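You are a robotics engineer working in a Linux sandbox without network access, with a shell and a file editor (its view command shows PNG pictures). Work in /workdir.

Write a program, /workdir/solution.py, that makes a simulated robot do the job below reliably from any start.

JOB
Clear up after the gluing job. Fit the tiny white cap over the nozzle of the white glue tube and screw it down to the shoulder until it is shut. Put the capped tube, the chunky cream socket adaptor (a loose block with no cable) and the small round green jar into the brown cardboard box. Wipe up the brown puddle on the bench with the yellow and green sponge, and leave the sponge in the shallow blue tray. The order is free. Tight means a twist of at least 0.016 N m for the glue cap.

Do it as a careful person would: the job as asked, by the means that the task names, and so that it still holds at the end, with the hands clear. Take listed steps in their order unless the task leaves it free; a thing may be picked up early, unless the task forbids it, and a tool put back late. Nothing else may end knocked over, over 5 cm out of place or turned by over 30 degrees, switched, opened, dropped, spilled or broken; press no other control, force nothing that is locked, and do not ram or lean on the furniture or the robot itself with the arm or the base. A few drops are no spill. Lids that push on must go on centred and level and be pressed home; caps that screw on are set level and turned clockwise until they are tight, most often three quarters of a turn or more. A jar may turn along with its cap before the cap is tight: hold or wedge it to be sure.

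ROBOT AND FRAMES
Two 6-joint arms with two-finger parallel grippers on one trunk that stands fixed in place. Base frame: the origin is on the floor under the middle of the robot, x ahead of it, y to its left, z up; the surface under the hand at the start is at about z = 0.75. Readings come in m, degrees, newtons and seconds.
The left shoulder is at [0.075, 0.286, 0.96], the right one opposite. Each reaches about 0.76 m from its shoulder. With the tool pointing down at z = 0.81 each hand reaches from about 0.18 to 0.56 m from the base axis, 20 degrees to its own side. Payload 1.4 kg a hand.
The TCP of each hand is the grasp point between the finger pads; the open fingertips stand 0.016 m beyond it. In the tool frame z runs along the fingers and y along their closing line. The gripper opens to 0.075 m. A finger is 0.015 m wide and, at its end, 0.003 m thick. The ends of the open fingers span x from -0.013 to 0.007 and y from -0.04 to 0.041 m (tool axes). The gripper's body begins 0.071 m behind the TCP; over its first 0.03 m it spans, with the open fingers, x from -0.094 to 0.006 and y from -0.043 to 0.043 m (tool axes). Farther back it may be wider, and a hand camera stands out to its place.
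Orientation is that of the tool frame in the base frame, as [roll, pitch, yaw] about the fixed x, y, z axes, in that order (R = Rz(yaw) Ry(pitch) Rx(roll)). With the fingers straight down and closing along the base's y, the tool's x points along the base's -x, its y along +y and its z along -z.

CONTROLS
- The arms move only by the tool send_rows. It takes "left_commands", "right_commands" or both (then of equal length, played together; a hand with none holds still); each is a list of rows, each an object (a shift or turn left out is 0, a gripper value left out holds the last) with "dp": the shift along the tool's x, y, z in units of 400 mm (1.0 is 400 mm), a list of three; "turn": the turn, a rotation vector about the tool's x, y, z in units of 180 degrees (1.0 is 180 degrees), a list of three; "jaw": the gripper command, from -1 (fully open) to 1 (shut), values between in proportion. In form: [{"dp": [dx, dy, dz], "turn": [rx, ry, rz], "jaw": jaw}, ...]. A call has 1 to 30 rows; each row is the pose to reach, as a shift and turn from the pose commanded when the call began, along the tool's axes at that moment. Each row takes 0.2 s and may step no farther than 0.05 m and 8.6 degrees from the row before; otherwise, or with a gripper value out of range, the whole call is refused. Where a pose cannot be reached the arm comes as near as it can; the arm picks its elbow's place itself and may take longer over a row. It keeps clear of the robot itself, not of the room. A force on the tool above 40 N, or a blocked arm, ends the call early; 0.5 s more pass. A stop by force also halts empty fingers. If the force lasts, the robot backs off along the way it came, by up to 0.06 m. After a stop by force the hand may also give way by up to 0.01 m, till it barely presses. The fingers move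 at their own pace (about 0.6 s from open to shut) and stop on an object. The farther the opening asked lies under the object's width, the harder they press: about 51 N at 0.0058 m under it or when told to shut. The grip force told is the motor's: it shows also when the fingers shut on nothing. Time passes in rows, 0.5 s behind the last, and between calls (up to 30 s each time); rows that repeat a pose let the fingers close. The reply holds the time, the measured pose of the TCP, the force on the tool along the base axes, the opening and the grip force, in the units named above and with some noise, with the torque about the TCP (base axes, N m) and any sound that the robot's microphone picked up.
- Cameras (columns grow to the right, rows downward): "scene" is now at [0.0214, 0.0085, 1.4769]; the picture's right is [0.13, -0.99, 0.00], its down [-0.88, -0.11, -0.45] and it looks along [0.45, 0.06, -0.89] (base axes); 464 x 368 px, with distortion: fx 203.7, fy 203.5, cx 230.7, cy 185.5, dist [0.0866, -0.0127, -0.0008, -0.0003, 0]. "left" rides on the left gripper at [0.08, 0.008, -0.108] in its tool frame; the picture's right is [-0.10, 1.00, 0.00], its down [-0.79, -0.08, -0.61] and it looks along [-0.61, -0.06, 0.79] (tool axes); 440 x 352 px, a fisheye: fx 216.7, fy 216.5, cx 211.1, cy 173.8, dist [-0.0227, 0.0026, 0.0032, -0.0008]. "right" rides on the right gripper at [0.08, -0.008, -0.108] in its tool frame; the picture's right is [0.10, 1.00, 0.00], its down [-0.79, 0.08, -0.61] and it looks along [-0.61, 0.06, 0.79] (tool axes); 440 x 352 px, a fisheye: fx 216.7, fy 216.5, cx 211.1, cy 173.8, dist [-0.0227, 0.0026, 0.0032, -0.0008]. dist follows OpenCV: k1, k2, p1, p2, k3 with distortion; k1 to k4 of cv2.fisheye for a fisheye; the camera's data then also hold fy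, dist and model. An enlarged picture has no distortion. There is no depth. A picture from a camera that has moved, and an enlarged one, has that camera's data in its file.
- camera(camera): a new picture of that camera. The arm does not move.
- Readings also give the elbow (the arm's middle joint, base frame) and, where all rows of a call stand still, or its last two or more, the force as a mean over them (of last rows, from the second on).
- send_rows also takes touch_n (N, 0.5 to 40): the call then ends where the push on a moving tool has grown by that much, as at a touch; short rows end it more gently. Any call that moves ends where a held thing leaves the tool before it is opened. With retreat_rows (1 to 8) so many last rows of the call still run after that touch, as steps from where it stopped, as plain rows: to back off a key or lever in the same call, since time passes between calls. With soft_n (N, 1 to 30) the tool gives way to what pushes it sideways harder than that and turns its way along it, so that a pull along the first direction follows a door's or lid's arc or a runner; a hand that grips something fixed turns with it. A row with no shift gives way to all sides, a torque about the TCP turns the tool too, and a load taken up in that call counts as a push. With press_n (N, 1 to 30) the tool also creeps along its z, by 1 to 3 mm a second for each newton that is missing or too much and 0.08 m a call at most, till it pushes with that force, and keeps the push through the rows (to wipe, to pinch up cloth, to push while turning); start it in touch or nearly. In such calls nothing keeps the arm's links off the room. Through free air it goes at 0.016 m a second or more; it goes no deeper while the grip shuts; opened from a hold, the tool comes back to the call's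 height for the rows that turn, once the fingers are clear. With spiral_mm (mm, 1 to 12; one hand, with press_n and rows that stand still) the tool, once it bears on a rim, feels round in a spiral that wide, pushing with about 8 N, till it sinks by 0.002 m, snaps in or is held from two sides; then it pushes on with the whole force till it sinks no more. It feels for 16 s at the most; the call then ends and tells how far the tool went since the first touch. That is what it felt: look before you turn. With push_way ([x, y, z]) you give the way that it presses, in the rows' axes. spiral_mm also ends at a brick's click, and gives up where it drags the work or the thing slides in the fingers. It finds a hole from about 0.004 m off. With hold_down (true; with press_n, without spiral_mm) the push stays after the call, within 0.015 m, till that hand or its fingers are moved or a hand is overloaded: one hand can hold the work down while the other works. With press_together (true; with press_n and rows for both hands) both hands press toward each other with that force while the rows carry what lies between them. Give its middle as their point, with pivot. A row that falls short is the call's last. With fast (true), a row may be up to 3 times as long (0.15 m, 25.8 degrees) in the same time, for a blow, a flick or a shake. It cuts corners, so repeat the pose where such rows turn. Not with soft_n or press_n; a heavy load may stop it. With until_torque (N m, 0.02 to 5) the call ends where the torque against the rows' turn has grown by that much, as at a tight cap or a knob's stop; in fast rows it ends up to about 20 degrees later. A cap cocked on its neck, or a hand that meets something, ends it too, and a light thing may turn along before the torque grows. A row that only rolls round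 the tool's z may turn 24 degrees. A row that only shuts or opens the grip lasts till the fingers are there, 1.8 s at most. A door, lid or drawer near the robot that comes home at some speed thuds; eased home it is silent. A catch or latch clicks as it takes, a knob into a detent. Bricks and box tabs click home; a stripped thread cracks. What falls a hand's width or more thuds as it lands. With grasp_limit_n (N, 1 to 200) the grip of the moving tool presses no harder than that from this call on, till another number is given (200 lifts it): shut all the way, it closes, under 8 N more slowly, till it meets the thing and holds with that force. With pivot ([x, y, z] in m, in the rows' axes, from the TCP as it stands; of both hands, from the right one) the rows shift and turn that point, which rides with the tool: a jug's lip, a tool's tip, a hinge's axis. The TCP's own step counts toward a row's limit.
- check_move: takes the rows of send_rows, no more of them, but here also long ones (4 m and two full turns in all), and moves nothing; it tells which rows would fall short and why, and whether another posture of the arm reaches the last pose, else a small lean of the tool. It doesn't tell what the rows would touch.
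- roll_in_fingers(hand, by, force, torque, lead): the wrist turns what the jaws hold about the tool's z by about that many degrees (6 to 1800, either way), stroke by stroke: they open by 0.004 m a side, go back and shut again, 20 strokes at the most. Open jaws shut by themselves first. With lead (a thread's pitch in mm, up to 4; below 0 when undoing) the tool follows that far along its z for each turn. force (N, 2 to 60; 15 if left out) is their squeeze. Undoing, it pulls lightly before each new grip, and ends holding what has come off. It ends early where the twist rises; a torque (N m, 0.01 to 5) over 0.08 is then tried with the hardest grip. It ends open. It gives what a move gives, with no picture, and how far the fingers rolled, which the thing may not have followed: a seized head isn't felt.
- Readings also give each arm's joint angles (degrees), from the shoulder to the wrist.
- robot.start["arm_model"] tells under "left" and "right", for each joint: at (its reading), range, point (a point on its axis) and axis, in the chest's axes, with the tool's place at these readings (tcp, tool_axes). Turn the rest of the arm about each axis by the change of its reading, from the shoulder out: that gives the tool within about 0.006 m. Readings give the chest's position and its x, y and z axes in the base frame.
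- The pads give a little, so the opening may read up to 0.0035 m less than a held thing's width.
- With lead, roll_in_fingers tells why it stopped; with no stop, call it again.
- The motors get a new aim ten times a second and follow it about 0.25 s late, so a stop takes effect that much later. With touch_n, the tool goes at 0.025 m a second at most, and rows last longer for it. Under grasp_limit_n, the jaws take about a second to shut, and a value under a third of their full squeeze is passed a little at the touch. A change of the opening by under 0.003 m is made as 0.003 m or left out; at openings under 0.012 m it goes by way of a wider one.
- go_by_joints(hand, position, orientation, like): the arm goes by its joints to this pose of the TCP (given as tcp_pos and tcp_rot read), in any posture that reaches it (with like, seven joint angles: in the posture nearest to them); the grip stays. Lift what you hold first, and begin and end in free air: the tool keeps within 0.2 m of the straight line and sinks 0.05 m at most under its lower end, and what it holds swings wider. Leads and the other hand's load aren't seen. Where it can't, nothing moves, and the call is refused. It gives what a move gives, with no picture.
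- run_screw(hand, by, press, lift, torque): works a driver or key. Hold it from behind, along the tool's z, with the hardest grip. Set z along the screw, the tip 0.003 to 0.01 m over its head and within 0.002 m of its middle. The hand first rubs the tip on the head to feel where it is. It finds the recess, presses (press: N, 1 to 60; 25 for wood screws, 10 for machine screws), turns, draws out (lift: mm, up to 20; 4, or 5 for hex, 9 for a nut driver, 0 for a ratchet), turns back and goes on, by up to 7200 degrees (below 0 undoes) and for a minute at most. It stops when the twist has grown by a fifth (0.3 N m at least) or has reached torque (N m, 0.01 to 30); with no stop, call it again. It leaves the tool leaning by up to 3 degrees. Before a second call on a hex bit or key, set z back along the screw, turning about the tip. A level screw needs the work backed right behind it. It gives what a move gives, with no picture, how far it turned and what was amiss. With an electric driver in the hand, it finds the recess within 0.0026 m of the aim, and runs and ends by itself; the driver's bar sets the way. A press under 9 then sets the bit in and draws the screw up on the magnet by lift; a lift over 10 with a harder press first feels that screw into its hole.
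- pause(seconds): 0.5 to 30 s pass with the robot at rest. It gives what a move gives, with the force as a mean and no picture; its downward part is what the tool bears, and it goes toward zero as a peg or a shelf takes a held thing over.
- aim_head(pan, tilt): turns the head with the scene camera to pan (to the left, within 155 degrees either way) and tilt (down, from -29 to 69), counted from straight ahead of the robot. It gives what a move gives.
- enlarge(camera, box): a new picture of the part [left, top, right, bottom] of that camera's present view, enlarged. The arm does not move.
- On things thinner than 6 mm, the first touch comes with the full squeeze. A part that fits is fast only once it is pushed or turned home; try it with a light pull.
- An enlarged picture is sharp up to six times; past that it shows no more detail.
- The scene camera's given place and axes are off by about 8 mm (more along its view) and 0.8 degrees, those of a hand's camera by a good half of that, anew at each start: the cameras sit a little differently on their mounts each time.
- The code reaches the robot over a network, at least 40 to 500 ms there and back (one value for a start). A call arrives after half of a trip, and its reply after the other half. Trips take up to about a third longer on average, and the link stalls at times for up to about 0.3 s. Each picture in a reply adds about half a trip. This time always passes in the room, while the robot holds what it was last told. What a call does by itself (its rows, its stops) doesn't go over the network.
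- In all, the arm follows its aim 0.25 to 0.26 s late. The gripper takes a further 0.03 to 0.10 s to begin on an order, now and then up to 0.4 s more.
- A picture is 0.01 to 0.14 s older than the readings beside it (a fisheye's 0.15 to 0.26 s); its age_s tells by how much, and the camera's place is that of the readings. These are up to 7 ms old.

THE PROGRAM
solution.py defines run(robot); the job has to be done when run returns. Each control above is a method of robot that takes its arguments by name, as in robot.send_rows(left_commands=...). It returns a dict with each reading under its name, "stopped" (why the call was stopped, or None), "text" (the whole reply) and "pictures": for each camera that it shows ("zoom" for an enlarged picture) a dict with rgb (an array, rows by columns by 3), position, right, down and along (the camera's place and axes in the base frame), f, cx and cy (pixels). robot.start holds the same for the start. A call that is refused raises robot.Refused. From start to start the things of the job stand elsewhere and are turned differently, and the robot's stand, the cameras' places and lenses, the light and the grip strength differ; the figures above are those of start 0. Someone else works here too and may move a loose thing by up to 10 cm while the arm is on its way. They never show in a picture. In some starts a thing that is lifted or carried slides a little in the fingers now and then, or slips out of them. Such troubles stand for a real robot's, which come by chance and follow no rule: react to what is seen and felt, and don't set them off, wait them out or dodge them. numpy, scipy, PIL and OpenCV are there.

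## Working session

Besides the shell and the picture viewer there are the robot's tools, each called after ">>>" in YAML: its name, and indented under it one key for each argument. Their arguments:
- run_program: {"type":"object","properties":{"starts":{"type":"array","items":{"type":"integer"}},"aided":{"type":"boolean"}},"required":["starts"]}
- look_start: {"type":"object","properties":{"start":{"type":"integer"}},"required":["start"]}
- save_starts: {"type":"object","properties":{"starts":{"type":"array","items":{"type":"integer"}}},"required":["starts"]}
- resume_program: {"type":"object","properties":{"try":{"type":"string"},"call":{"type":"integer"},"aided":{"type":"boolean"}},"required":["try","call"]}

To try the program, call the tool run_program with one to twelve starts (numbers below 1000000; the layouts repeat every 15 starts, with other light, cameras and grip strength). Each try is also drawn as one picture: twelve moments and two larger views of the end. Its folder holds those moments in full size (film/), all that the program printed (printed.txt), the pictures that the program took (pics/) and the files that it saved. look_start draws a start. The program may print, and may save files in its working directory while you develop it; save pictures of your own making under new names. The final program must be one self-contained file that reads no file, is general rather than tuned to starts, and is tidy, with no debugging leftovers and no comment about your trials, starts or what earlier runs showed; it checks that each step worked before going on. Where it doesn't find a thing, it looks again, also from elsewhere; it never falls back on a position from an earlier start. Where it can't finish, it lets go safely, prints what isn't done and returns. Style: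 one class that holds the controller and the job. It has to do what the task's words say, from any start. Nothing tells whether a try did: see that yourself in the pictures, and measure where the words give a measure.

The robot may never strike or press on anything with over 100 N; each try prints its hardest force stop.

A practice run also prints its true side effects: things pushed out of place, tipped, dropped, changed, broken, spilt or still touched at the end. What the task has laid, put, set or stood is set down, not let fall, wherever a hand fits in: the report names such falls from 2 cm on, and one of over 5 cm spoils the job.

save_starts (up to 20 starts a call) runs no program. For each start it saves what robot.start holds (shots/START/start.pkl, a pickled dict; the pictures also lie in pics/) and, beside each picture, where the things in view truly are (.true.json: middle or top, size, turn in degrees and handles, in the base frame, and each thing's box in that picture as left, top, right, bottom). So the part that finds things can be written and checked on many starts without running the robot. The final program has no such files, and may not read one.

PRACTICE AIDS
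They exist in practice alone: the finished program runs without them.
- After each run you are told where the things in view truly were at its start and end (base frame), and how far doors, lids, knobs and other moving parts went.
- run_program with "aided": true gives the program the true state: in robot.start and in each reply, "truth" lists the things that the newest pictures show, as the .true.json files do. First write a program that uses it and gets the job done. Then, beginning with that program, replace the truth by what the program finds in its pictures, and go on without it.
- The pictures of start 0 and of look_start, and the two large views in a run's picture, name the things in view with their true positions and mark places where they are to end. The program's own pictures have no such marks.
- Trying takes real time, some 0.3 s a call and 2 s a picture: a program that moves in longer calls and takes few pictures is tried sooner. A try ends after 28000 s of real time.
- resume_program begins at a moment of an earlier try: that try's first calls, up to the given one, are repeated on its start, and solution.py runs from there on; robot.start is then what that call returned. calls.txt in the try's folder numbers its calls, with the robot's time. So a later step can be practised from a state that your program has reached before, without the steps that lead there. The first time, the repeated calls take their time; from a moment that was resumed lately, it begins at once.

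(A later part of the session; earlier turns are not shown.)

View /workdir/runs/058_start79/film.png

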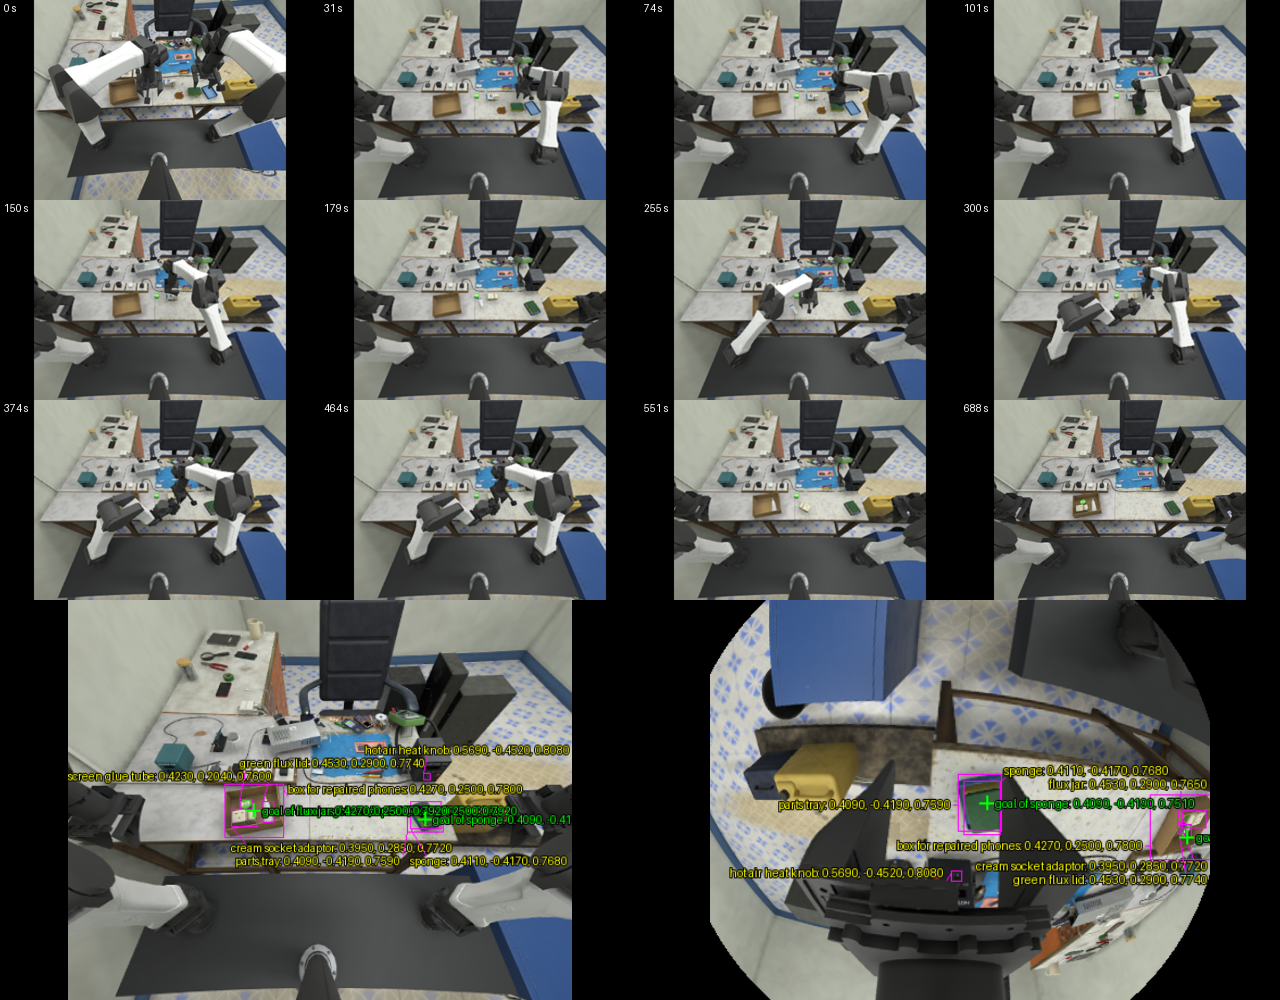

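```bash
cd /workdir/dev && ls && cat mk.sh && wc -l p[0-8]_*.py && cat p0_head.py
```

```text
base.py
cs.sh
data.py
dev.py
e1.py
e10.py
e11.py
e12.py
e13.py
e14.py
e15.py
e16.py
e17.py
e2.py
e3.py
e4.py
e5.py
e6.py
e7.py
e8.py
e9.py
e_rs.py
ed.py
geo.py
kin.py
lg.sh
lib.py
mk.sh
mos.py
old
old2
p0_head.py
p1_core.py
p2_fing.py
p3_move.py
p4_plan.py
p5_hand.py
p6_wipe.py
p7_cap.py
p8_run.py
q.py
rs.sh
sm.py
sub.py
t1.py
t10.py
t11.py
t12.py
t13.py
t14.py
t15.py
t16.py
t17.py
t18.py
t19.py
t2.py
t20.py
t21.py
t3.py
t4.py
t5.py
t6.py
t7.py
t8.py
t9.py
x_common.py
x_mate.py
#!/bin/bash
cd /workdir/dev; cat p[0-8]_*.py dev.py "$@" > ../solution.py; python3 -m py_compile ../solution.py
  554 p0_head.py
  205 p1_core.py
  158 p2_fing.py
   83 p3_move.py
   99 p4_plan.py
  166 p5_hand.py
   41 p6_wipe.py
  196 p7_cap.py
   88 p8_run.py
 1590 total
"""Clears a repair bench after a gluing job: caps the glue tube, boxes three things and wipes up a puddle.

Poses are (position, rotation matrix) pairs. The head camera's top view of the bench defines the working frame.
The arms' own readings are some degrees off, so each hand is located in that frame by matching what its camera
sees of the bench against the top view.
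"""
from collections import Counter, namedtuple
from functools import partial
from types import SimpleNamespace

import cv2
import numpy as np
from scipy import ndimage, optimize
from scipy.spatial.transform import Rotation

HANDS = ('left', 'right')
CARGO = ('tube', 'adaptor', 'jar')
CAPS = ('cap', 'fallen cap')
THINGS = CARGO + ('box', 'sponge', 'tray')
BENCH = 0.75
AREA = (0.20, 0.72, -0.58, 0.56)
PIXEL = 0.0008
REACH = 0.6
UP = np.array([0.0, 0.0, 1.0])
DOWN = np.diag([-1.0, 1.0, -1.0])
ORIGIN = SimpleNamespace(pos=np.zeros(3), yaw=0.0)
PARK = {'left': (np.array([0.22, 0.47, 1.0]), DOWN), 'right': (np.array([0.22, -0.50, 1.0]), DOWN)}
FULL_OPENING = 0.075
TIP, PAD = 0.016, np.array([0.001, 0.0, 0.012])
JOINT_LAG = np.radians([0.2, 0.68, 0.32, 0.25, 0.34, 0.3])
JOINT_SAG = np.radians([0.0, -0.1, -0.04, 0.0, 0.0, 0.0])
# How far off the joints' zeros, the place and turn of the working frame and the turn of a hand's camera may be.
DOUBT = np.r_[np.radians([1, 1, 1.5, 3, 3, 3]), 0.012, 0.012, 0.008, np.radians([0.8] * 3 + [0.6] * 3)]
SIZE = {'tube': (0.114, 0.039, 0.026), 'cap': (0.012, 0.012, 0.019), 'fallen cap': (0.024, 0.012, 0.012),
        'adaptor': (0.084, 0.054, 0.038), 'jar': (0.046, 0.046, 0.026), 'sponge': (0.09, 0.06, 0.032),
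        'tray': (0.11, 0.08, 0.018), 'box': (0.2, 0.17, 0.06), 'tail': (0.009, 0.038, 0.005),
        'upright': (0.15, 0.05, 0.16)}
# Log colours against the bench's white (red less green, green less blue, brightness), and how far each may stray.
COLOURS = {'green': ((-0.65, 0.8, -0.5), (0.33, 0.38, 0.7)), 'moss': ((-0.48, 0.31, -0.95), (0.24, 0.2, 0.6)),
           'blue': ((-0.46, -0.36, -0.7), (0.33, 0.22, 1.1)), 'card': ((0.19, 0.34, -0.75), (0.11, 0.17, 0.9)),
           'cream': ((0.035, 0.16, -0.15), (0.08, 0.11, 1.0)), 'tan': ((0.14, 0.36, -0.45), (0.1, 0.17, 0.6)),
           'black': ((0.0, 0.0, -2.2), (0.3, 0.3, 1.3)), 'dark': ((0.05, 0.1, -1.8), (0.5, 0.6, 1.3)),
           'brown': ((0.38, 0.68, -1.0), (0.22, 0.36, 0.7)), 'thin brown': ((0.21, 0.4, -0.65), (0.12, 0.2, 0.4))}
# Each thing's coloured parts, in millimetres: middle along and across, length, width (0: round), foot and top.
PARTS = {'jar': [('green', 0, 0, 45, 0, 15, 25)], 'sponge': [('moss', 0, 0, 92, 62, 29, 31)],
         'tray': [('blue', 0, 0, 109, 79, 0, 18)], 'box': [('card', 0, 0, 200, 170, 0, 60)],
         'tube': [('azure', -51, 0, 9, 38, 2.5, 2.5), ('print', -13.5, 0, 19, 21, 15.5, 15.5)],
         'tail': [('azure', 0, 0, 9, 38, 2.5, 2.5)],
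         'adaptor': [('cream', -15, 0, 54, 52, 2, 36), ('tan', 7, 0, 4, 50, 37, 37), ('dark', -16.6, -10, 4, 9, 36, 36),
                     ('dark', -27.6, 10.6, 7.6, 3.6, 36, 36), ('dark', -5.6, 10.6, 7.6, 3.6, 36, 36)]}
LEAST_MATCH = {'jar': 0.4, 'sponge': 0.5, 'tray': 0.45, 'box': 0.35, 'tube': 0.36, 'adaptor': 0.3, 'cap': 0.55,
               'fallen cap': 0.65}
# Where along a thing and how high over its foot the fingertips go, the opening on the way in, the squeeze, and the
# least and the greatest width in a good hold.
Grip = namedtuple('Grip', 'along height opening force least most')
GRIPS = {'sponge': Grip(0.0, 0.012, 0.075, 8, 0.02, 0.059), 'jar': Grip(0.0, 0.007, 0.07, 25, 0.035, 0.051),
         'adaptor': Grip(-0.003, 0.009, 0.075, 35, 0.045, 0.06), 'tube': Grip(0.005, 0.001, 0.047, 20, 0.022, 0.04),
         'cap': Grip(0.0, 0.0085, 0.025, 15, 0.003, 0.012), 'fallen cap': Grip(-0.003, 0.001, 0.029, 7, 0.003, 0.012)}
# Shifts from the usual hold, for where that is hemmed in or out of reach.
OTHER_HOLDS = {'sponge': [(0, 0, 0.01)], 'tube': [(-0.03, 0, 0), (0.02, 0, 0)],
               'fallen cap': [(0, 0.007, 0), (0, -0.007, 0)]}
Chore = namedtuple('Chore', 'wording needs step after')
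MOST_ATTEMPTS = 12

# Capping: where the left hand holds the tube up, and the rim of the tube's shoulder and its axis as it lies.
STATION = np.array([0.38, -0.13, 0.86])
TUBE_RIM, TUBE_AXIS = np.array([0.035, 0.0, 0.013]), np.array([0.99, 0.0, 0.14])
# A fallen cap is taken with the hand leaning one way and stood up with it leaning the other way.
LEAN_TO_TAKE, LEAN_TO_STAND = 38, 51
# The neck's top and the seated cap's mouth over the rim, the standing cap's mouth under its foot, the thread's pitch.
NECK_TOP, CAP_SEAT, CAP_SUNK, PITCH = 0.0094, 0.0064, 0.0048, 0.002
# The rim in the right tool's frame while its fingers hold the shut cap by the collar, and their opening before that.
COLLAR_HOLD, CAP_OPENING = np.array([0.001, 0.0, 0.0205]), 0.034
TIGHT_TWIST = 0.035

# Edges of round things as the cameras see them; round_body tells how to read these.
JAR_OUTLINE = [('wall', -1, -11, 21, 11, 21), ('rim', -1, -12, 21, -80, 80), ('rim', -1, 12, 21, 100, 260)]
SHOULDER = [('rim', -1, 0, 12.8, -175, -15), ('rim', -1, 0, 12.8, 5, 165)]
NOZZLE_ABOVE = SHOULDER + [('rim', 1, 5.9, 4.4, -70, 70), ('rim', -1, 9.4, 4.4, -80, 80),
                           ('wall', 1, 12, 1.15, 22, 0.75)]
TUBE_BELOW = [('rim', 0, 0, 12.7, -85, 85), ('rim', 0, 0, 12.7, -40, 40), ('wall', 0, -8, 13.2, -1, 12.8)]
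NOZZLE_BELOW = TUBE_BELOW + [('wall', 0, 16, 1.0, 22.5, 0.72), ('rim', 0, 23.1, 0.7, -50, 50)]
TUBE_FLANKS = [('wall', 0, 15, 18, 50, 15.3), ('wall', 0, 50, 15.3, 85, 12.8), ('rim', 0, 86, 12.6, -70, 70)]
CAP_STANDING = [('rim', -1, 4.2, 5.65, -140, 140), ('rim', -1, 19, 2.0, -180, 158), ('rim', 1, 7.1, 2.5, -80, 80),
                ('wall', 1, 8, 2.5, 17, 2.1)]
CAP_FALLEN = [('wall', -1, 1, 5.65, 8.5, 5.65), ('wall', -1, 12.5, 2.5, 23, 2.05), ('rim', 0, 9, 5.65, -80, 80),
              ('rim', 0, 0, 5.65, -80, 80)]
CAP_HELD = [('rim', 0, 0, 5.65, -75, 75), ('rim', 0, 23.8, 2.0, -180, 158)]
CAP_WHOLE = [('wall', 0, 0.5, 5.65, 8.5, 5.65), ('rim', 0, 9, 5.65, -80, 80), ('wall', 0, 12.5, 2.5, 22, 2.1),
             ('rim', 0, 23.8, 2.0, -90, 90)]
CAP_MOUTH = [('rim', 1, 0, 4.45, -180, -10), ('rim', 1, 0, 4.45, 0, 170), ('wall', 0, 0.5, 5.65, 8.5, 5.65),
             ('rim', 0, 9, 5.65, -80, 80)]


def unit(v):
    v = np.asarray(v, float)
    return v / np.linalg.norm(v, axis=-1, keepdims=True)


def rotation(vector):
    return Rotation.from_rotvec(np.reshape(vector, (-1, 3))).as_matrix().reshape(np.shape(vector) + (3,))


def rotvec(matrix):
    return Rotation.from_matrix(np.reshape(matrix, (-1, 3, 3))).as_rotvec().reshape(np.shape(matrix)[:-1])


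def turned(points, rot):
    """A set of points as each of one or many rotations turns it."""
    return points @ np.swapaxes(rot, -1, -2)


def turn(axis, degrees):
    return rotation(unit(axis) * np.radians(degrees)[..., None])


def heading(degrees):
    return turn(UP, degrees)[..., 0]


def ring(middle, radius):
    return middle + radius * heading(np.arange(0, 360, 10))


def frame(z, x):
    """The rotation with this z axis whose x axis lies nearest to x."""
    z = unit(z)
    x = unit(np.asarray(x, float) - z * np.dot(x, z))
    return np.array([x, np.cross(z, x), z]).T


def lack(value, wanted, step):
    """By how many steps a value falls short of the wanted one."""
    return np.maximum(wanted - value, 0) / step


def thing_at(pos, yaw=0.0, match=0.0, lying=False):
    """A thing's foot and turn, how well they match the picture that they come from, and whether it is on its side."""
    return SimpleNamespace(pos=pos, yaw=yaw, match=match, lying=lying)


def by_match(thing):
    return thing.match


def make_view(picture):
    axes = np.array([picture['right'], picture['down'], picture['along']]).T
    lens = np.array([[picture['f'], 0, picture['cx']], [0, picture.get('fy', picture['f']), picture['cy']], [0, 0, 1]])
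    return SimpleNamespace(rgb=picture['rgb'], pos=np.array(picture['position'], float), lens=lens,
                           rot=Rotation.from_matrix(axes).as_matrix(), model=picture.get('model'),
                           dist=np.array(picture.get('dist', np.zeros(4)), float))


def placed(view, pos, rot):
    return SimpleNamespace(**{**vars(view), 'pos': pos, 'rot': rot})


def project(view, points):
    points = np.asarray(points, float)
    local = (points.reshape(-1, 3) - view.pos) @ view.rot
    k = view.dist
    if view.model == 'fisheye':
        r = np.hypot(local[:, 0], local[:, 1]) + 1e-12
        t = np.arctan2(r, local[:, 2])
        xy = local[:, :2] * (t * np.polyval([k[3], k[2], k[1], k[0], 1], t * t) / r)[:, None]
    else:
        xy = local[:, :2] / np.maximum(local[:, 2:], 1e-6)
        if view.model:
            r2 = np.minimum((xy ** 2).sum(1), 4)
            xy = xy * np.polyval([k[1], k[0], 1], r2)[:, None]
    return (xy * np.diag(view.lens)[:2] + view.lens[:2, 2]).reshape(points.shape[:-1] + (2,))


def rays(view, pixels):
    pixels = np.asarray(pixels, float)
    undistort = cv2.fisheye.undistortPoints if view.model == 'fisheye' else cv2.undistortPoints
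    flat = undistort(np.ascontiguousarray(pixels.reshape(-1, 1, 2)), view.lens, view.dist).reshape(-1, 2)
    return unit(np.c_[flat, np.ones(len(flat))] @ view.rot.T).reshape(pixels.shape[:-1] + (3,))


def on_plane(view, pixels, height):
    ray = rays(view, pixels)
    return view.pos + ray * (height - view.pos[2]) / ray[..., 2:]


def plan_points(pixels, area=AREA, pixel=PIXEL, height=BENCH):
    pixels = np.asarray(pixels, float)
    return np.stack([area[1] - pixels[..., 1] * pixel, area[3] - pixels[..., 0] * pixel,
                     np.full(pixels.shape[:-1], height)], -1)


def plan_pixels(points, area=AREA, pixel=PIXEL):
    points = np.asarray(points, float)
    return np.stack([area[3] - points[..., 1], area[1] - points[..., 0]], -1) / pixel


def top_view(view, area=AREA, pixel=PIXEL, height=BENCH, image=None):
    """The picture (or an image made from it) laid onto a level plane, and the mask of the part that it covers."""
    rows, cols = round((area[1] - area[0]) / pixel), round((area[3] - area[2]) / pixel)
    grid = np.stack(np.meshgrid(np.arange(cols), np.arange(rows)), -1)
    uv = project(view, plan_points(grid, area, pixel, height)).astype(np.float32)
    seen = (uv > 1).all(-1) & (uv < np.array(view.rgb.shape[1::-1]) - 2).all(-1)
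    uv[~seen] = -9
    return cv2.remap(view.rgb if image is None else image, uv[..., 0], uv[..., 1], cv2.INTER_CUBIC), seen


def gray(rgb):
    return cv2.cvtColor(rgb, cv2.COLOR_RGB2GRAY)


def sample(image, pixels):
    """The image's values at these pixels (any array shape, last axis u and v)."""
    flat = np.float32(pixels).reshape(-1, pixels.shape[-2], 2)
    values = cv2.remap(image, flat[..., 0], flat[..., 1], cv2.INTER_LINEAR, borderMode=cv2.BORDER_REPLICATE)
    return values.reshape(pixels.shape[:-1] + image.shape[2:])


def search(score, start, spread, rounds=14, count=300):
    """Maximises a score, which takes one parameter set per row, by narrowing a cloud of guesses."""
    random = np.random.default_rng(0)
    mean, cover = np.array(start, float), np.diag(np.square(spread))
    best, top = mean, -np.inf
    for _ in range(rounds):
        guesses = mean + random.standard_normal((count, len(mean))) @ np.linalg.cholesky(cover).T
        guesses[0], guesses[1] = best, mean
        values = score(guesses)
        order = np.argsort(-values)[:count // 10]
        best, top = guesses[order[0]], values[order[0]]
        mean = guesses[order].mean(0)
        cover = 0.3 * cover + 0.7 * np.cov(guesses[order].T)
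    return best, float(top)


def log_gray(view, blur):
    return cv2.GaussianBlur(np.log(np.float32(gray(view.rgb)) + 8), (0, 0), blur)


def contrast(view, image, points, outward, gap):
    """How much higher the image is just outside each edge point than just inside it."""
    return sample(image, project(view, points + outward * gap)) - sample(image, project(view, points - outward * gap))


def round_body(view, base, axis, shape, count=16):
    """Edge points, their outward directions and their signs for bodies of revolution, one per row of base and axis.

    A shape lists its edges in millimetres. A rim is (height, radius, from, to), in degrees from the side that faces
    the camera; a wall is (height, radius, height, radius) and gives both sides of the outline. The sign is 1 where
    the outside is the brighter, -1 where it is the darker and 0 where it may be either.
    """
    side = unit(np.cross(axis, view.pos - base))[:, None]
    base, axis = base[:, None], axis[:, None]
    front = np.cross(side, axis)
    points, outward, signs = [], [], []
    for kind, sign, *sizes in shape:
        if kind == 'rim':
            angle = np.radians(np.linspace(sizes[2], sizes[3], count))[:, None]
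            radial = np.cos(angle) * front + np.sin(angle) * side
            points.append(base + (sizes[0] * axis + sizes[1] * radial) / 1000)
            across = unit(np.cross(np.cross(axis, radial), points[-1] - view.pos))
            outward.append(across * np.sign((across * radial).sum(-1, keepdims=True)))
        else:
            profile = np.tile(np.linspace(sizes[:2], sizes[2:], count // 2), (2, 1)) / 1000
            outward.append(np.repeat([1, -1], count // 2)[:, None] * side)
            points.append(base + profile[:, :1] * axis + profile[:, 1:] * outward[-1])
        signs += [sign] * count
    return np.concatenate(points, 1), np.concatenate(outward, 1), np.array(signs)


def edge_match(view, image, points, outward, signs, gap, scale=0.12):
    step = np.tanh(contrast(view, image, points, outward, gap) / scale)
    return np.where(signs, signs * step, np.abs(step) * 1.3 - 0.3).mean(-1)


def fit_round(view, shape, base, axis, spread, tilt, gaps=(0.001, 0.0003), scale=0.12):
    """Lays a body of revolution onto the picture, near a guess. Returns its base, its axis and the match, up to 1.

    The spread is the guess's uncertainty along the base axes, or a matrix whose rows are its main directions.
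    """
    reach = spread if np.ndim(spread) == 2 else np.diag(np.broadcast_to(spread, 3))
    lean = frame(axis, view.rot[:, 0])[:, :2].T * np.radians(np.broadcast_to(tilt, 2))[:, None]
    change, width, count = np.zeros(5), 1.0, 1500

    def score(changes):
        edges = round_body(view, base + changes[:, :3] @ reach, unit(axis + changes[:, 3:] @ lean), shape)
        return edge_match(view, image, *edges, gap, scale) - 0.004 * (changes ** 2).sum(1)

    for gap in gaps:
        image = log_gray(view, 0.5 * gap * view.lens[0, 0] / np.linalg.norm(view.pos - base))
        narrow = np.minimum(width / np.maximum(np.linalg.norm(reach, axis=1), 1e-9), 1)
        change, quality = search(score, change, np.r_[narrow, [1.0 if width == 1 else 0.5] * 2], 10, count)
        width, count = gap, 300
    return base + change[:3] @ reach, unit(axis + change[3:] @ lean), quality


def overhead(image, pos):
    """A top view of the bench, made from pictures taken at one place, as the picture of a camera there."""
    focal, middle = (pos[2] - BENCH) / PIXEL, plan_pixels(pos)
    return SimpleNamespace(rgb=image, pos=pos, rot=frame(-UP, (0, -1, 0)), model=None, dist=np.zeros(4),
                           lens=np.array([[focal, 0, middle[0]], [0, focal, middle[1]], [0, 0, 1]]))


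def tones(view):
    image = np.log(np.float32(view.rgb) + 8)
    light = image.mean(-1)
    low, high = np.percentile(light, (75, 95))
    image -= np.median(image[(light >= low) & (light <= high)], 0)
    return np.dstack([image[..., 0] - image[..., 1], image[..., 1] - image[..., 2], image.mean(-1)])


def likeness(view, colour):
    """How like this colour each pixel is, from 0 to 1."""
    known = vars(view).setdefault('likeness', {})
    if colour == 'print' and colour not in known:
        strokes = cv2.morphologyEx(tones(view)[..., 2], cv2.MORPH_BLACKHAT, np.ones((7, 7)))
        known[colour] = cv2.morphologyEx(np.clip(strokes * 3 - 0.6, 0, 1), cv2.MORPH_CLOSE, np.ones((9, 9)))
    if colour == 'azure' and colour not in known:  # blue less red, which glare changes little
        shade = cv2.GaussianBlur(tones(view), (0, 0), 0.7)
        known[colour] = np.clip(-2.8 * np.exp(shade[..., 2]) * shade[..., :2].sum(-1) - 0.35, 0, 1)
    if colour not in known:
        middle, stray = np.float32(COLOURS[colour])
        known[colour] = 1 / (1 + (((cv2.GaussianBlur(tones(view), (0, 0), 0.7) - middle) / stray) ** 2).sum(-1) ** 3)
    return known[colour]


def blurred(view, image, pos, size):
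    return cv2.GaussianBlur(image, (0, 0), size * view.lens[0, 0] / ((pos - view.pos) @ view.rot[:, 2]))


def outline(part):
    """Points round a part's top, in its thing's frame, and their outward directions."""
    x, y, length, width, _, top = np.array(part[1:]) / 1000
    if not width:
        outward = heading(np.arange(0, 360, 10))
        return (x, y, top) + outward * length / 2, outward
    count = round(20 * length / (length + width))
    outward = np.repeat(heading(np.arange(0, 360, 90)), [20 - count, count] * 2, 0)
    along = np.concatenate([np.linspace(-0.85, 0.85, n + 2)[1:-1] * (n + 1) / n for n in [20 - count, count] * 2])
    return (x, y, top) + (outward + along[:, None] * np.cross(UP, outward)) * (length / 2, width / 2, 0), outward


def fit_parts(view, name, pos, yaw, seen=None):
    """Lays a thing's coloured parts onto the picture, near a guess. Returns it, with the match (up to 1).

    Edges count only where the mask of the seen part, if there is one, is set.
    """
    parts = [(*outline(part), (part[6] - part[5]) / 1000, min(part[3], part[4] or part[3]) / 2000)
             for part in PARTS[name]]

    def score(changes):
        total, rot = 1.0, np.swapaxes(turn(UP, yaw + changes[:, 2]), 1, 2)
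        for (points, outward, height, half), image in zip(parts, images):
            points = pos + changes[:, None, :3] * (1, 1, 0) + (1 + changes[:, None, 3:]) * points @ rot
            outward = outward @ rot
            points[..., 2] -= height * (((view.pos - points) * outward).sum(-1) > 0)
            inside, outside = project(view, points - outward * min(gap, half)), project(view, points + outward * gap)
            step = sample(image, inside) - sample(image, outside)
            if seen is not None:
                weight = sample(seen, inside) * sample(seen, outside)
                step = step * weight / np.sqrt(0.6 * np.maximum(weight.mean(-1, keepdims=True), 0.35))
            total = total * (np.maximum(step.mean(-1), 0) + 0.02)
        return total ** (1 / len(parts)) - 20 * changes[:, 3] ** 2

    change, reach = np.zeros(4), np.array([0.008, 0.008, 12, 0.01])
    for gap, count in ((0.006, 600), (0.002, 200)):
        images = [blurred(view, likeness(view, part[0]), pos, min(gap, sizes[3]) / 2)
                  for part, sizes in zip(PARTS[name], parts)]
        change, match = search(score, change, reach, 8, count)
        reach = np.minimum(reach, (0.003, 0.003, 4, 1))
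    return thing_at(pos + change[:3] * (1, 1, 0), yaw + change[2], match)


def fit_blank_tube(view, pos, yaw):
    """Lays a tube whose print does not show onto the picture, by its tail and its flanks."""
    tail = fit_parts(view, 'tail', pos - heading(yaw) * 0.051, yaw)
    base, axis, match = fit_round(view, TUBE_FLANKS, tail.pos + UP * 0.0025, unit(heading(tail.yaw) + UP * 0.13),
                                  (0.001, 0.001, 0), 6, (0.003, 0.0012), 0.08)
    along = (on_plane(view, project(view, base + axis * 0.086), pos[2] + 0.013) - base) @ turn(UP, yaw)
    yaw = yaw + np.degrees(np.arctan2(along[1], along[0]))
    blue_around = sample(likeness(view, 'azure'), project(view, [ring(tail.pos, 0.028)])).mean()
    return thing_at(tail.pos + heading(yaw) * 0.051, yaw, (match + tail.match) / 2 - 0.28 - 2 * blue_around)


def fit_upset_jar(view, pos, yaw):
    """Lays a jar that lies on its side or on its lid onto the picture, by its outline."""
    def score(guesses):
        middle = guesses * (1, 1, 0) + UP * (pos[2] + (0.022 if lying else 0.012))
        axis = heading(guesses[:, 2]) if lying else UP
        axis = axis * np.sign(((view.pos - middle) * axis).sum(-1, keepdims=True))
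        return edge_match(view, image, *round_body(view, middle, axis, JAR_OUTLINE), gap, 0.6)

    green, fits = np.clip((tones(view)[..., :2] * np.float32((-6, 6))).min(-1) - 0.4, 0, 1), []
    for lying in (False, True):
        best = np.r_[pos[:2], yaw]
        for gap, spread, count in ((0.005, (0.01, 0.01, 60), 600), (0.0025, (0.002, 0.002, 8), 150)):
            image = blurred(view, green, pos, gap / 2)
            best, match = search(score, best, spread, 8, count)
        fits.append(thing_at(np.r_[best[:2], pos[2]], yaw + (best[2] - yaw + 90) % 180 - 90, match - 0.25, lying))
    return max(fits, key=by_match)


def fit_thing(view, name, pos, yaw):
    """Lays a thing onto the picture by its parts or, where those fit poorly, as one that has turned over."""
    thing, other_way = fit_parts(view, name, pos, yaw), {'tube': fit_blank_tube, 'jar': fit_upset_jar}.get(name)
    return max(thing, other_way(view, pos, yaw), key=by_match) if other_way and thing.match < 0.42 else thing


def fit_fallen(view, pos, yaw, spread):
    """Lays the cap on its side onto the picture, near a guess. Its turn is the heading of its tip, which dips."""
    def score(guesses):
        axis = unit(heading(guesses[:, 2]) - UP * 0.2)
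        mouth = guesses * (1, 1, 0) + UP * (BENCH + 0.005) - axis * 0.012
        return edge_match(view, image, *round_body(view, mouth, axis, CAP_FALLEN, 10), gap, 0.08)

    best = np.r_[pos[:2], yaw]
    for gap, rounds, count in ((0.002, 1, 4000), (0.0015, 4, 150), (0.0007, 6, 150)):
        image = log_gray(view, 0.5 * gap * view.lens[0, 0] / np.linalg.norm(view.pos - pos))
        best, match = search(score, best, spread, rounds, count)
        spread = (gap / 2, gap / 2, 3000 * gap)
    pos = np.r_[best[:2], BENCH]
    back = sample(image, project(view, [pos + UP * 0.007 + np.linspace(-0.008, 0.008, 9)[:, None] * heading(best[2])]))
    paler = back.mean() - np.percentile(sample(image, project(view, [ring(pos, 0.02)])), 75)
    return thing_at(pos, best[2] % 360, match + min(2 * paler, 0.08))


def fit_standing(view, pos, spread, gaps, scale):
    pos, _, match = fit_round(view, CAP_STANDING, pos, UP, (spread, spread, 0), 0, gaps, scale)
    return thing_at(pos, match=match)


def scan(view, name):
    """Rough places and turns at which the picture looks like a thing, anywhere on the bench."""
    pixel, yaws, total = 0.003, np.arange(0, 360 if len(PARTS[name]) > 1 else 180, 10), 1.0
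    half = int(np.hypot(*SIZE[name][:2]) / 2 / pixel) + 6
    grid = np.stack(np.meshgrid(*[np.arange(half, -half - 1, -1) * pixel] * 2, [0], indexing='ij'), -1)[:, :, 0]
    for colour, *sizes in PARTS[name]:
        x, y, length, width, *levels = np.array(sizes) / 1000
        image, scores = cv2.GaussianBlur(likeness(view, colour), (0, 0), 1.5), []
        layer = np.minimum(*[top_view(view, pixel=pixel, height=BENCH + level, image=image)[0] for level in levels])
        for yaw in yaws:
            beyond = (np.abs((grid @ turn(UP, yaw))[..., :2] - (x, y)) - (length / 2, (width or length) / 2)).max(-1)
            inside = np.clip(0.5 - beyond / pixel, 0, 1)
            around = (beyond < 0.012) * (1 - inside)
            scores.append(cv2.filter2D(layer, -1, np.float32(inside / inside.sum() - around / around.sum())))
        total = total * (np.maximum(scores, 0) + 0.02)
    best, found = total.max(0), []
    for _ in range(3):
        row, col = np.unravel_index(best.argmax(), best.shape)
        found.append((plan_points((col, row), pixel=pixel), float(yaws[total[:, row, col].argmax()])))
        cv2.circle(best, (int(col), int(row)), 10, -1.0, -1)
    return found


def locate(view, name, old=None):
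    """The best sight of a thing anywhere in the picture, its old place included, or None."""
    guesses = scan(view, name) + ([(np.r_[old.pos[:2], BENCH], old.yaw)] if old else [])
    if name == 'box':
        guesses.append((guesses[0][0], guesses[0][1] + 90))
    if name == 'tube':
        guesses += [(pos + heading(way) * 0.051, way) for pos, yaw in scan(view, 'tail') for way in (yaw, yaw + 180)]
    best = max((fit_thing(view, name, *guess) for guess in guesses), key=by_match)
    if name == 'jar' and best.match < 0.7:  # on its side, with the lid toward the camera, it looks much as if it stood
        best = fit_upset_jar(view, best.pos, best.yaw)
    return best if best.match > LEAST_MATCH[name] else None


def carried(pos, yaw, local_pos, local_rot):
    """A pose that is given in a thing's frame, in the working frame. Takes one or many of each."""
    rot = turn(UP, yaw)
    return pos + (rot @ local_pos[..., None])[..., 0], rot @ local_rot


def footprint(name):
    """Points round a thing's foot, in its own frame."""
    length, width = np.multiply(SIZE[name][:2], 1000)
    points = outline((None, 0, 0, length, width * (length != width), 0, 0))[0][::2]
    return points if length == width else np.r_[points, corners(name, ORIGIN)[::2]]


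def slack(name):
    """How far a thing can slide down in the fingers and still be held."""
    return SIZE[name][2] - GRIPS[name].height


def corners(name, thing):
    signs = np.array([(x, y, z) for x in (-0.5, 0.5) for y in (-0.5, 0.5) for z in (0, 1)])
    return thing.pos + (signs * SIZE[name]) @ turn(UP, thing.yaw).T


def covered(plan, things):
    """The mask of the parts of the top view that these things hide."""
    mask = np.zeros(plan.rgb.shape[:2], np.uint8)
    for name, thing in things.items():
        cv2.fillConvexPoly(mask, cv2.convexHull(np.int32(project(plan, corners(name, thing)))), 1)
    return mask


def opened(mask, size):
    return cv2.morphologyEx(np.uint8(mask), cv2.MORPH_OPEN, np.ones((size, size)))


def depth_in(mask):
    """How far, in metres, each pixel of a top view lies inside the mask."""
    return cv2.distanceTransform(np.uint8(mask), cv2.DIST_L2, 3) * PIXEL


def tall_things(plan):
    """The mask of the large dark things at the back of the bench, which may stand tall."""
    dark = opened(tones(plan)[..., 2] < -0.8, 45)
    dark[round((AREA[1] - 0.5) / PIXEL):] = 0
    dark[np.maximum(likeness(plan, 'card'), likeness(plan, 'moss')) + likeness(plan, 'blue') > 0.3] = 0
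    return opened(dark, 31)


def bare_bench(plan):
    """The mask of the largest pale and colourless patch of the top view."""
    pale = np.uint8((np.abs(tones(plan) - (0, 0, -0.1)) < (0.1, 0.14, 0.45)).all(-1))
    pale[:round((AREA[1] - REACH) / PIXEL)] = 0
    _, labels, stats, _ = cv2.connectedComponentsWithStats(cv2.medianBlur(pale, 11), connectivity=4)
    bare = labels == 1 + stats[1:, cv2.CC_STAT_AREA].argmax()
    _, labels, stats, _ = cv2.connectedComponentsWithStats(np.uint8(~bare))
    return np.uint8(bare | (stats[labels, cv2.CC_STAT_AREA] * PIXEL ** 2 < 0.0005))


def specks(plan, mask, count):
    """Places of small colourless marks on the bench; its brown stains cancel out."""
    shade = cv2.GaussianBlur(tones(plan) @ np.float32((1.2, 1.2, 1)), (0, 0), 0.8)
    level = np.uint8(np.clip(170 + 100 * shade, 0, 255))
    relief = np.clip(np.float32(level) - cv2.medianBlur(level, 31), -25, 25) * mask
    strength = np.multiply(*[cv2.GaussianBlur(np.maximum(part, 0), (0, 0), 5) for part in (relief - 4, -relief - 6)])
    found = []
    for _ in range(count):
        row, col = np.unravel_index(strength.argmax(), strength.shape)
        found.append(plan_points((col, row)))
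        cv2.circle(strength, (int(col), int(row)), 20, 0.0, -1)
    return found


def hand_points(opening):
    """Points on the outside of a hand, in its tool frame: first the fingertips' four, last the body's 24."""
    points = [(x, side * (opening / 2 + 0.005 - 0.14 * z), z) for z in np.linspace(0.015, -0.06, 7) for side in (1, -1)
              for x in (min(0.6 * z, 1.14 * z) - 0.013, 0.005 + min(0.13 * z, 0.27 * z))]
    points += [(x, y, z) for x in (-0.094, -0.044, 0.006) for y in (-0.046, 0, 0.046) for z in (-0.071, -0.11)]
    points += [(x, y, z) for x, z in ((0.07, -0.098), (0.1, -0.125), (-0.044, -0.2)) for y in (-0.025, 0.025)]
    return np.array(points)


def block_distance(points, name, thing):
    """Distances from the block that a thing takes up. Box and tray are hollow to a point set that begins in them."""
    size = np.array(SIZE[name])
    beyond = np.abs((points - thing.pos - UP * size[2] / 2) @ turn(UP, thing.yaw)) - size / 2
    if name in ('box', 'tray'):
        outside = beyond[..., :2].max(-1, keepdims=True)
        beyond[..., :2] = np.where(outside[..., :1, :] < 0, [-1, 0] * outside - (0.004, 1), beyond[..., :2])
    return np.linalg.norm(np.maximum(beyond, 0), axis=-1) + np.minimum(beyond.max(-1), 0)
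```

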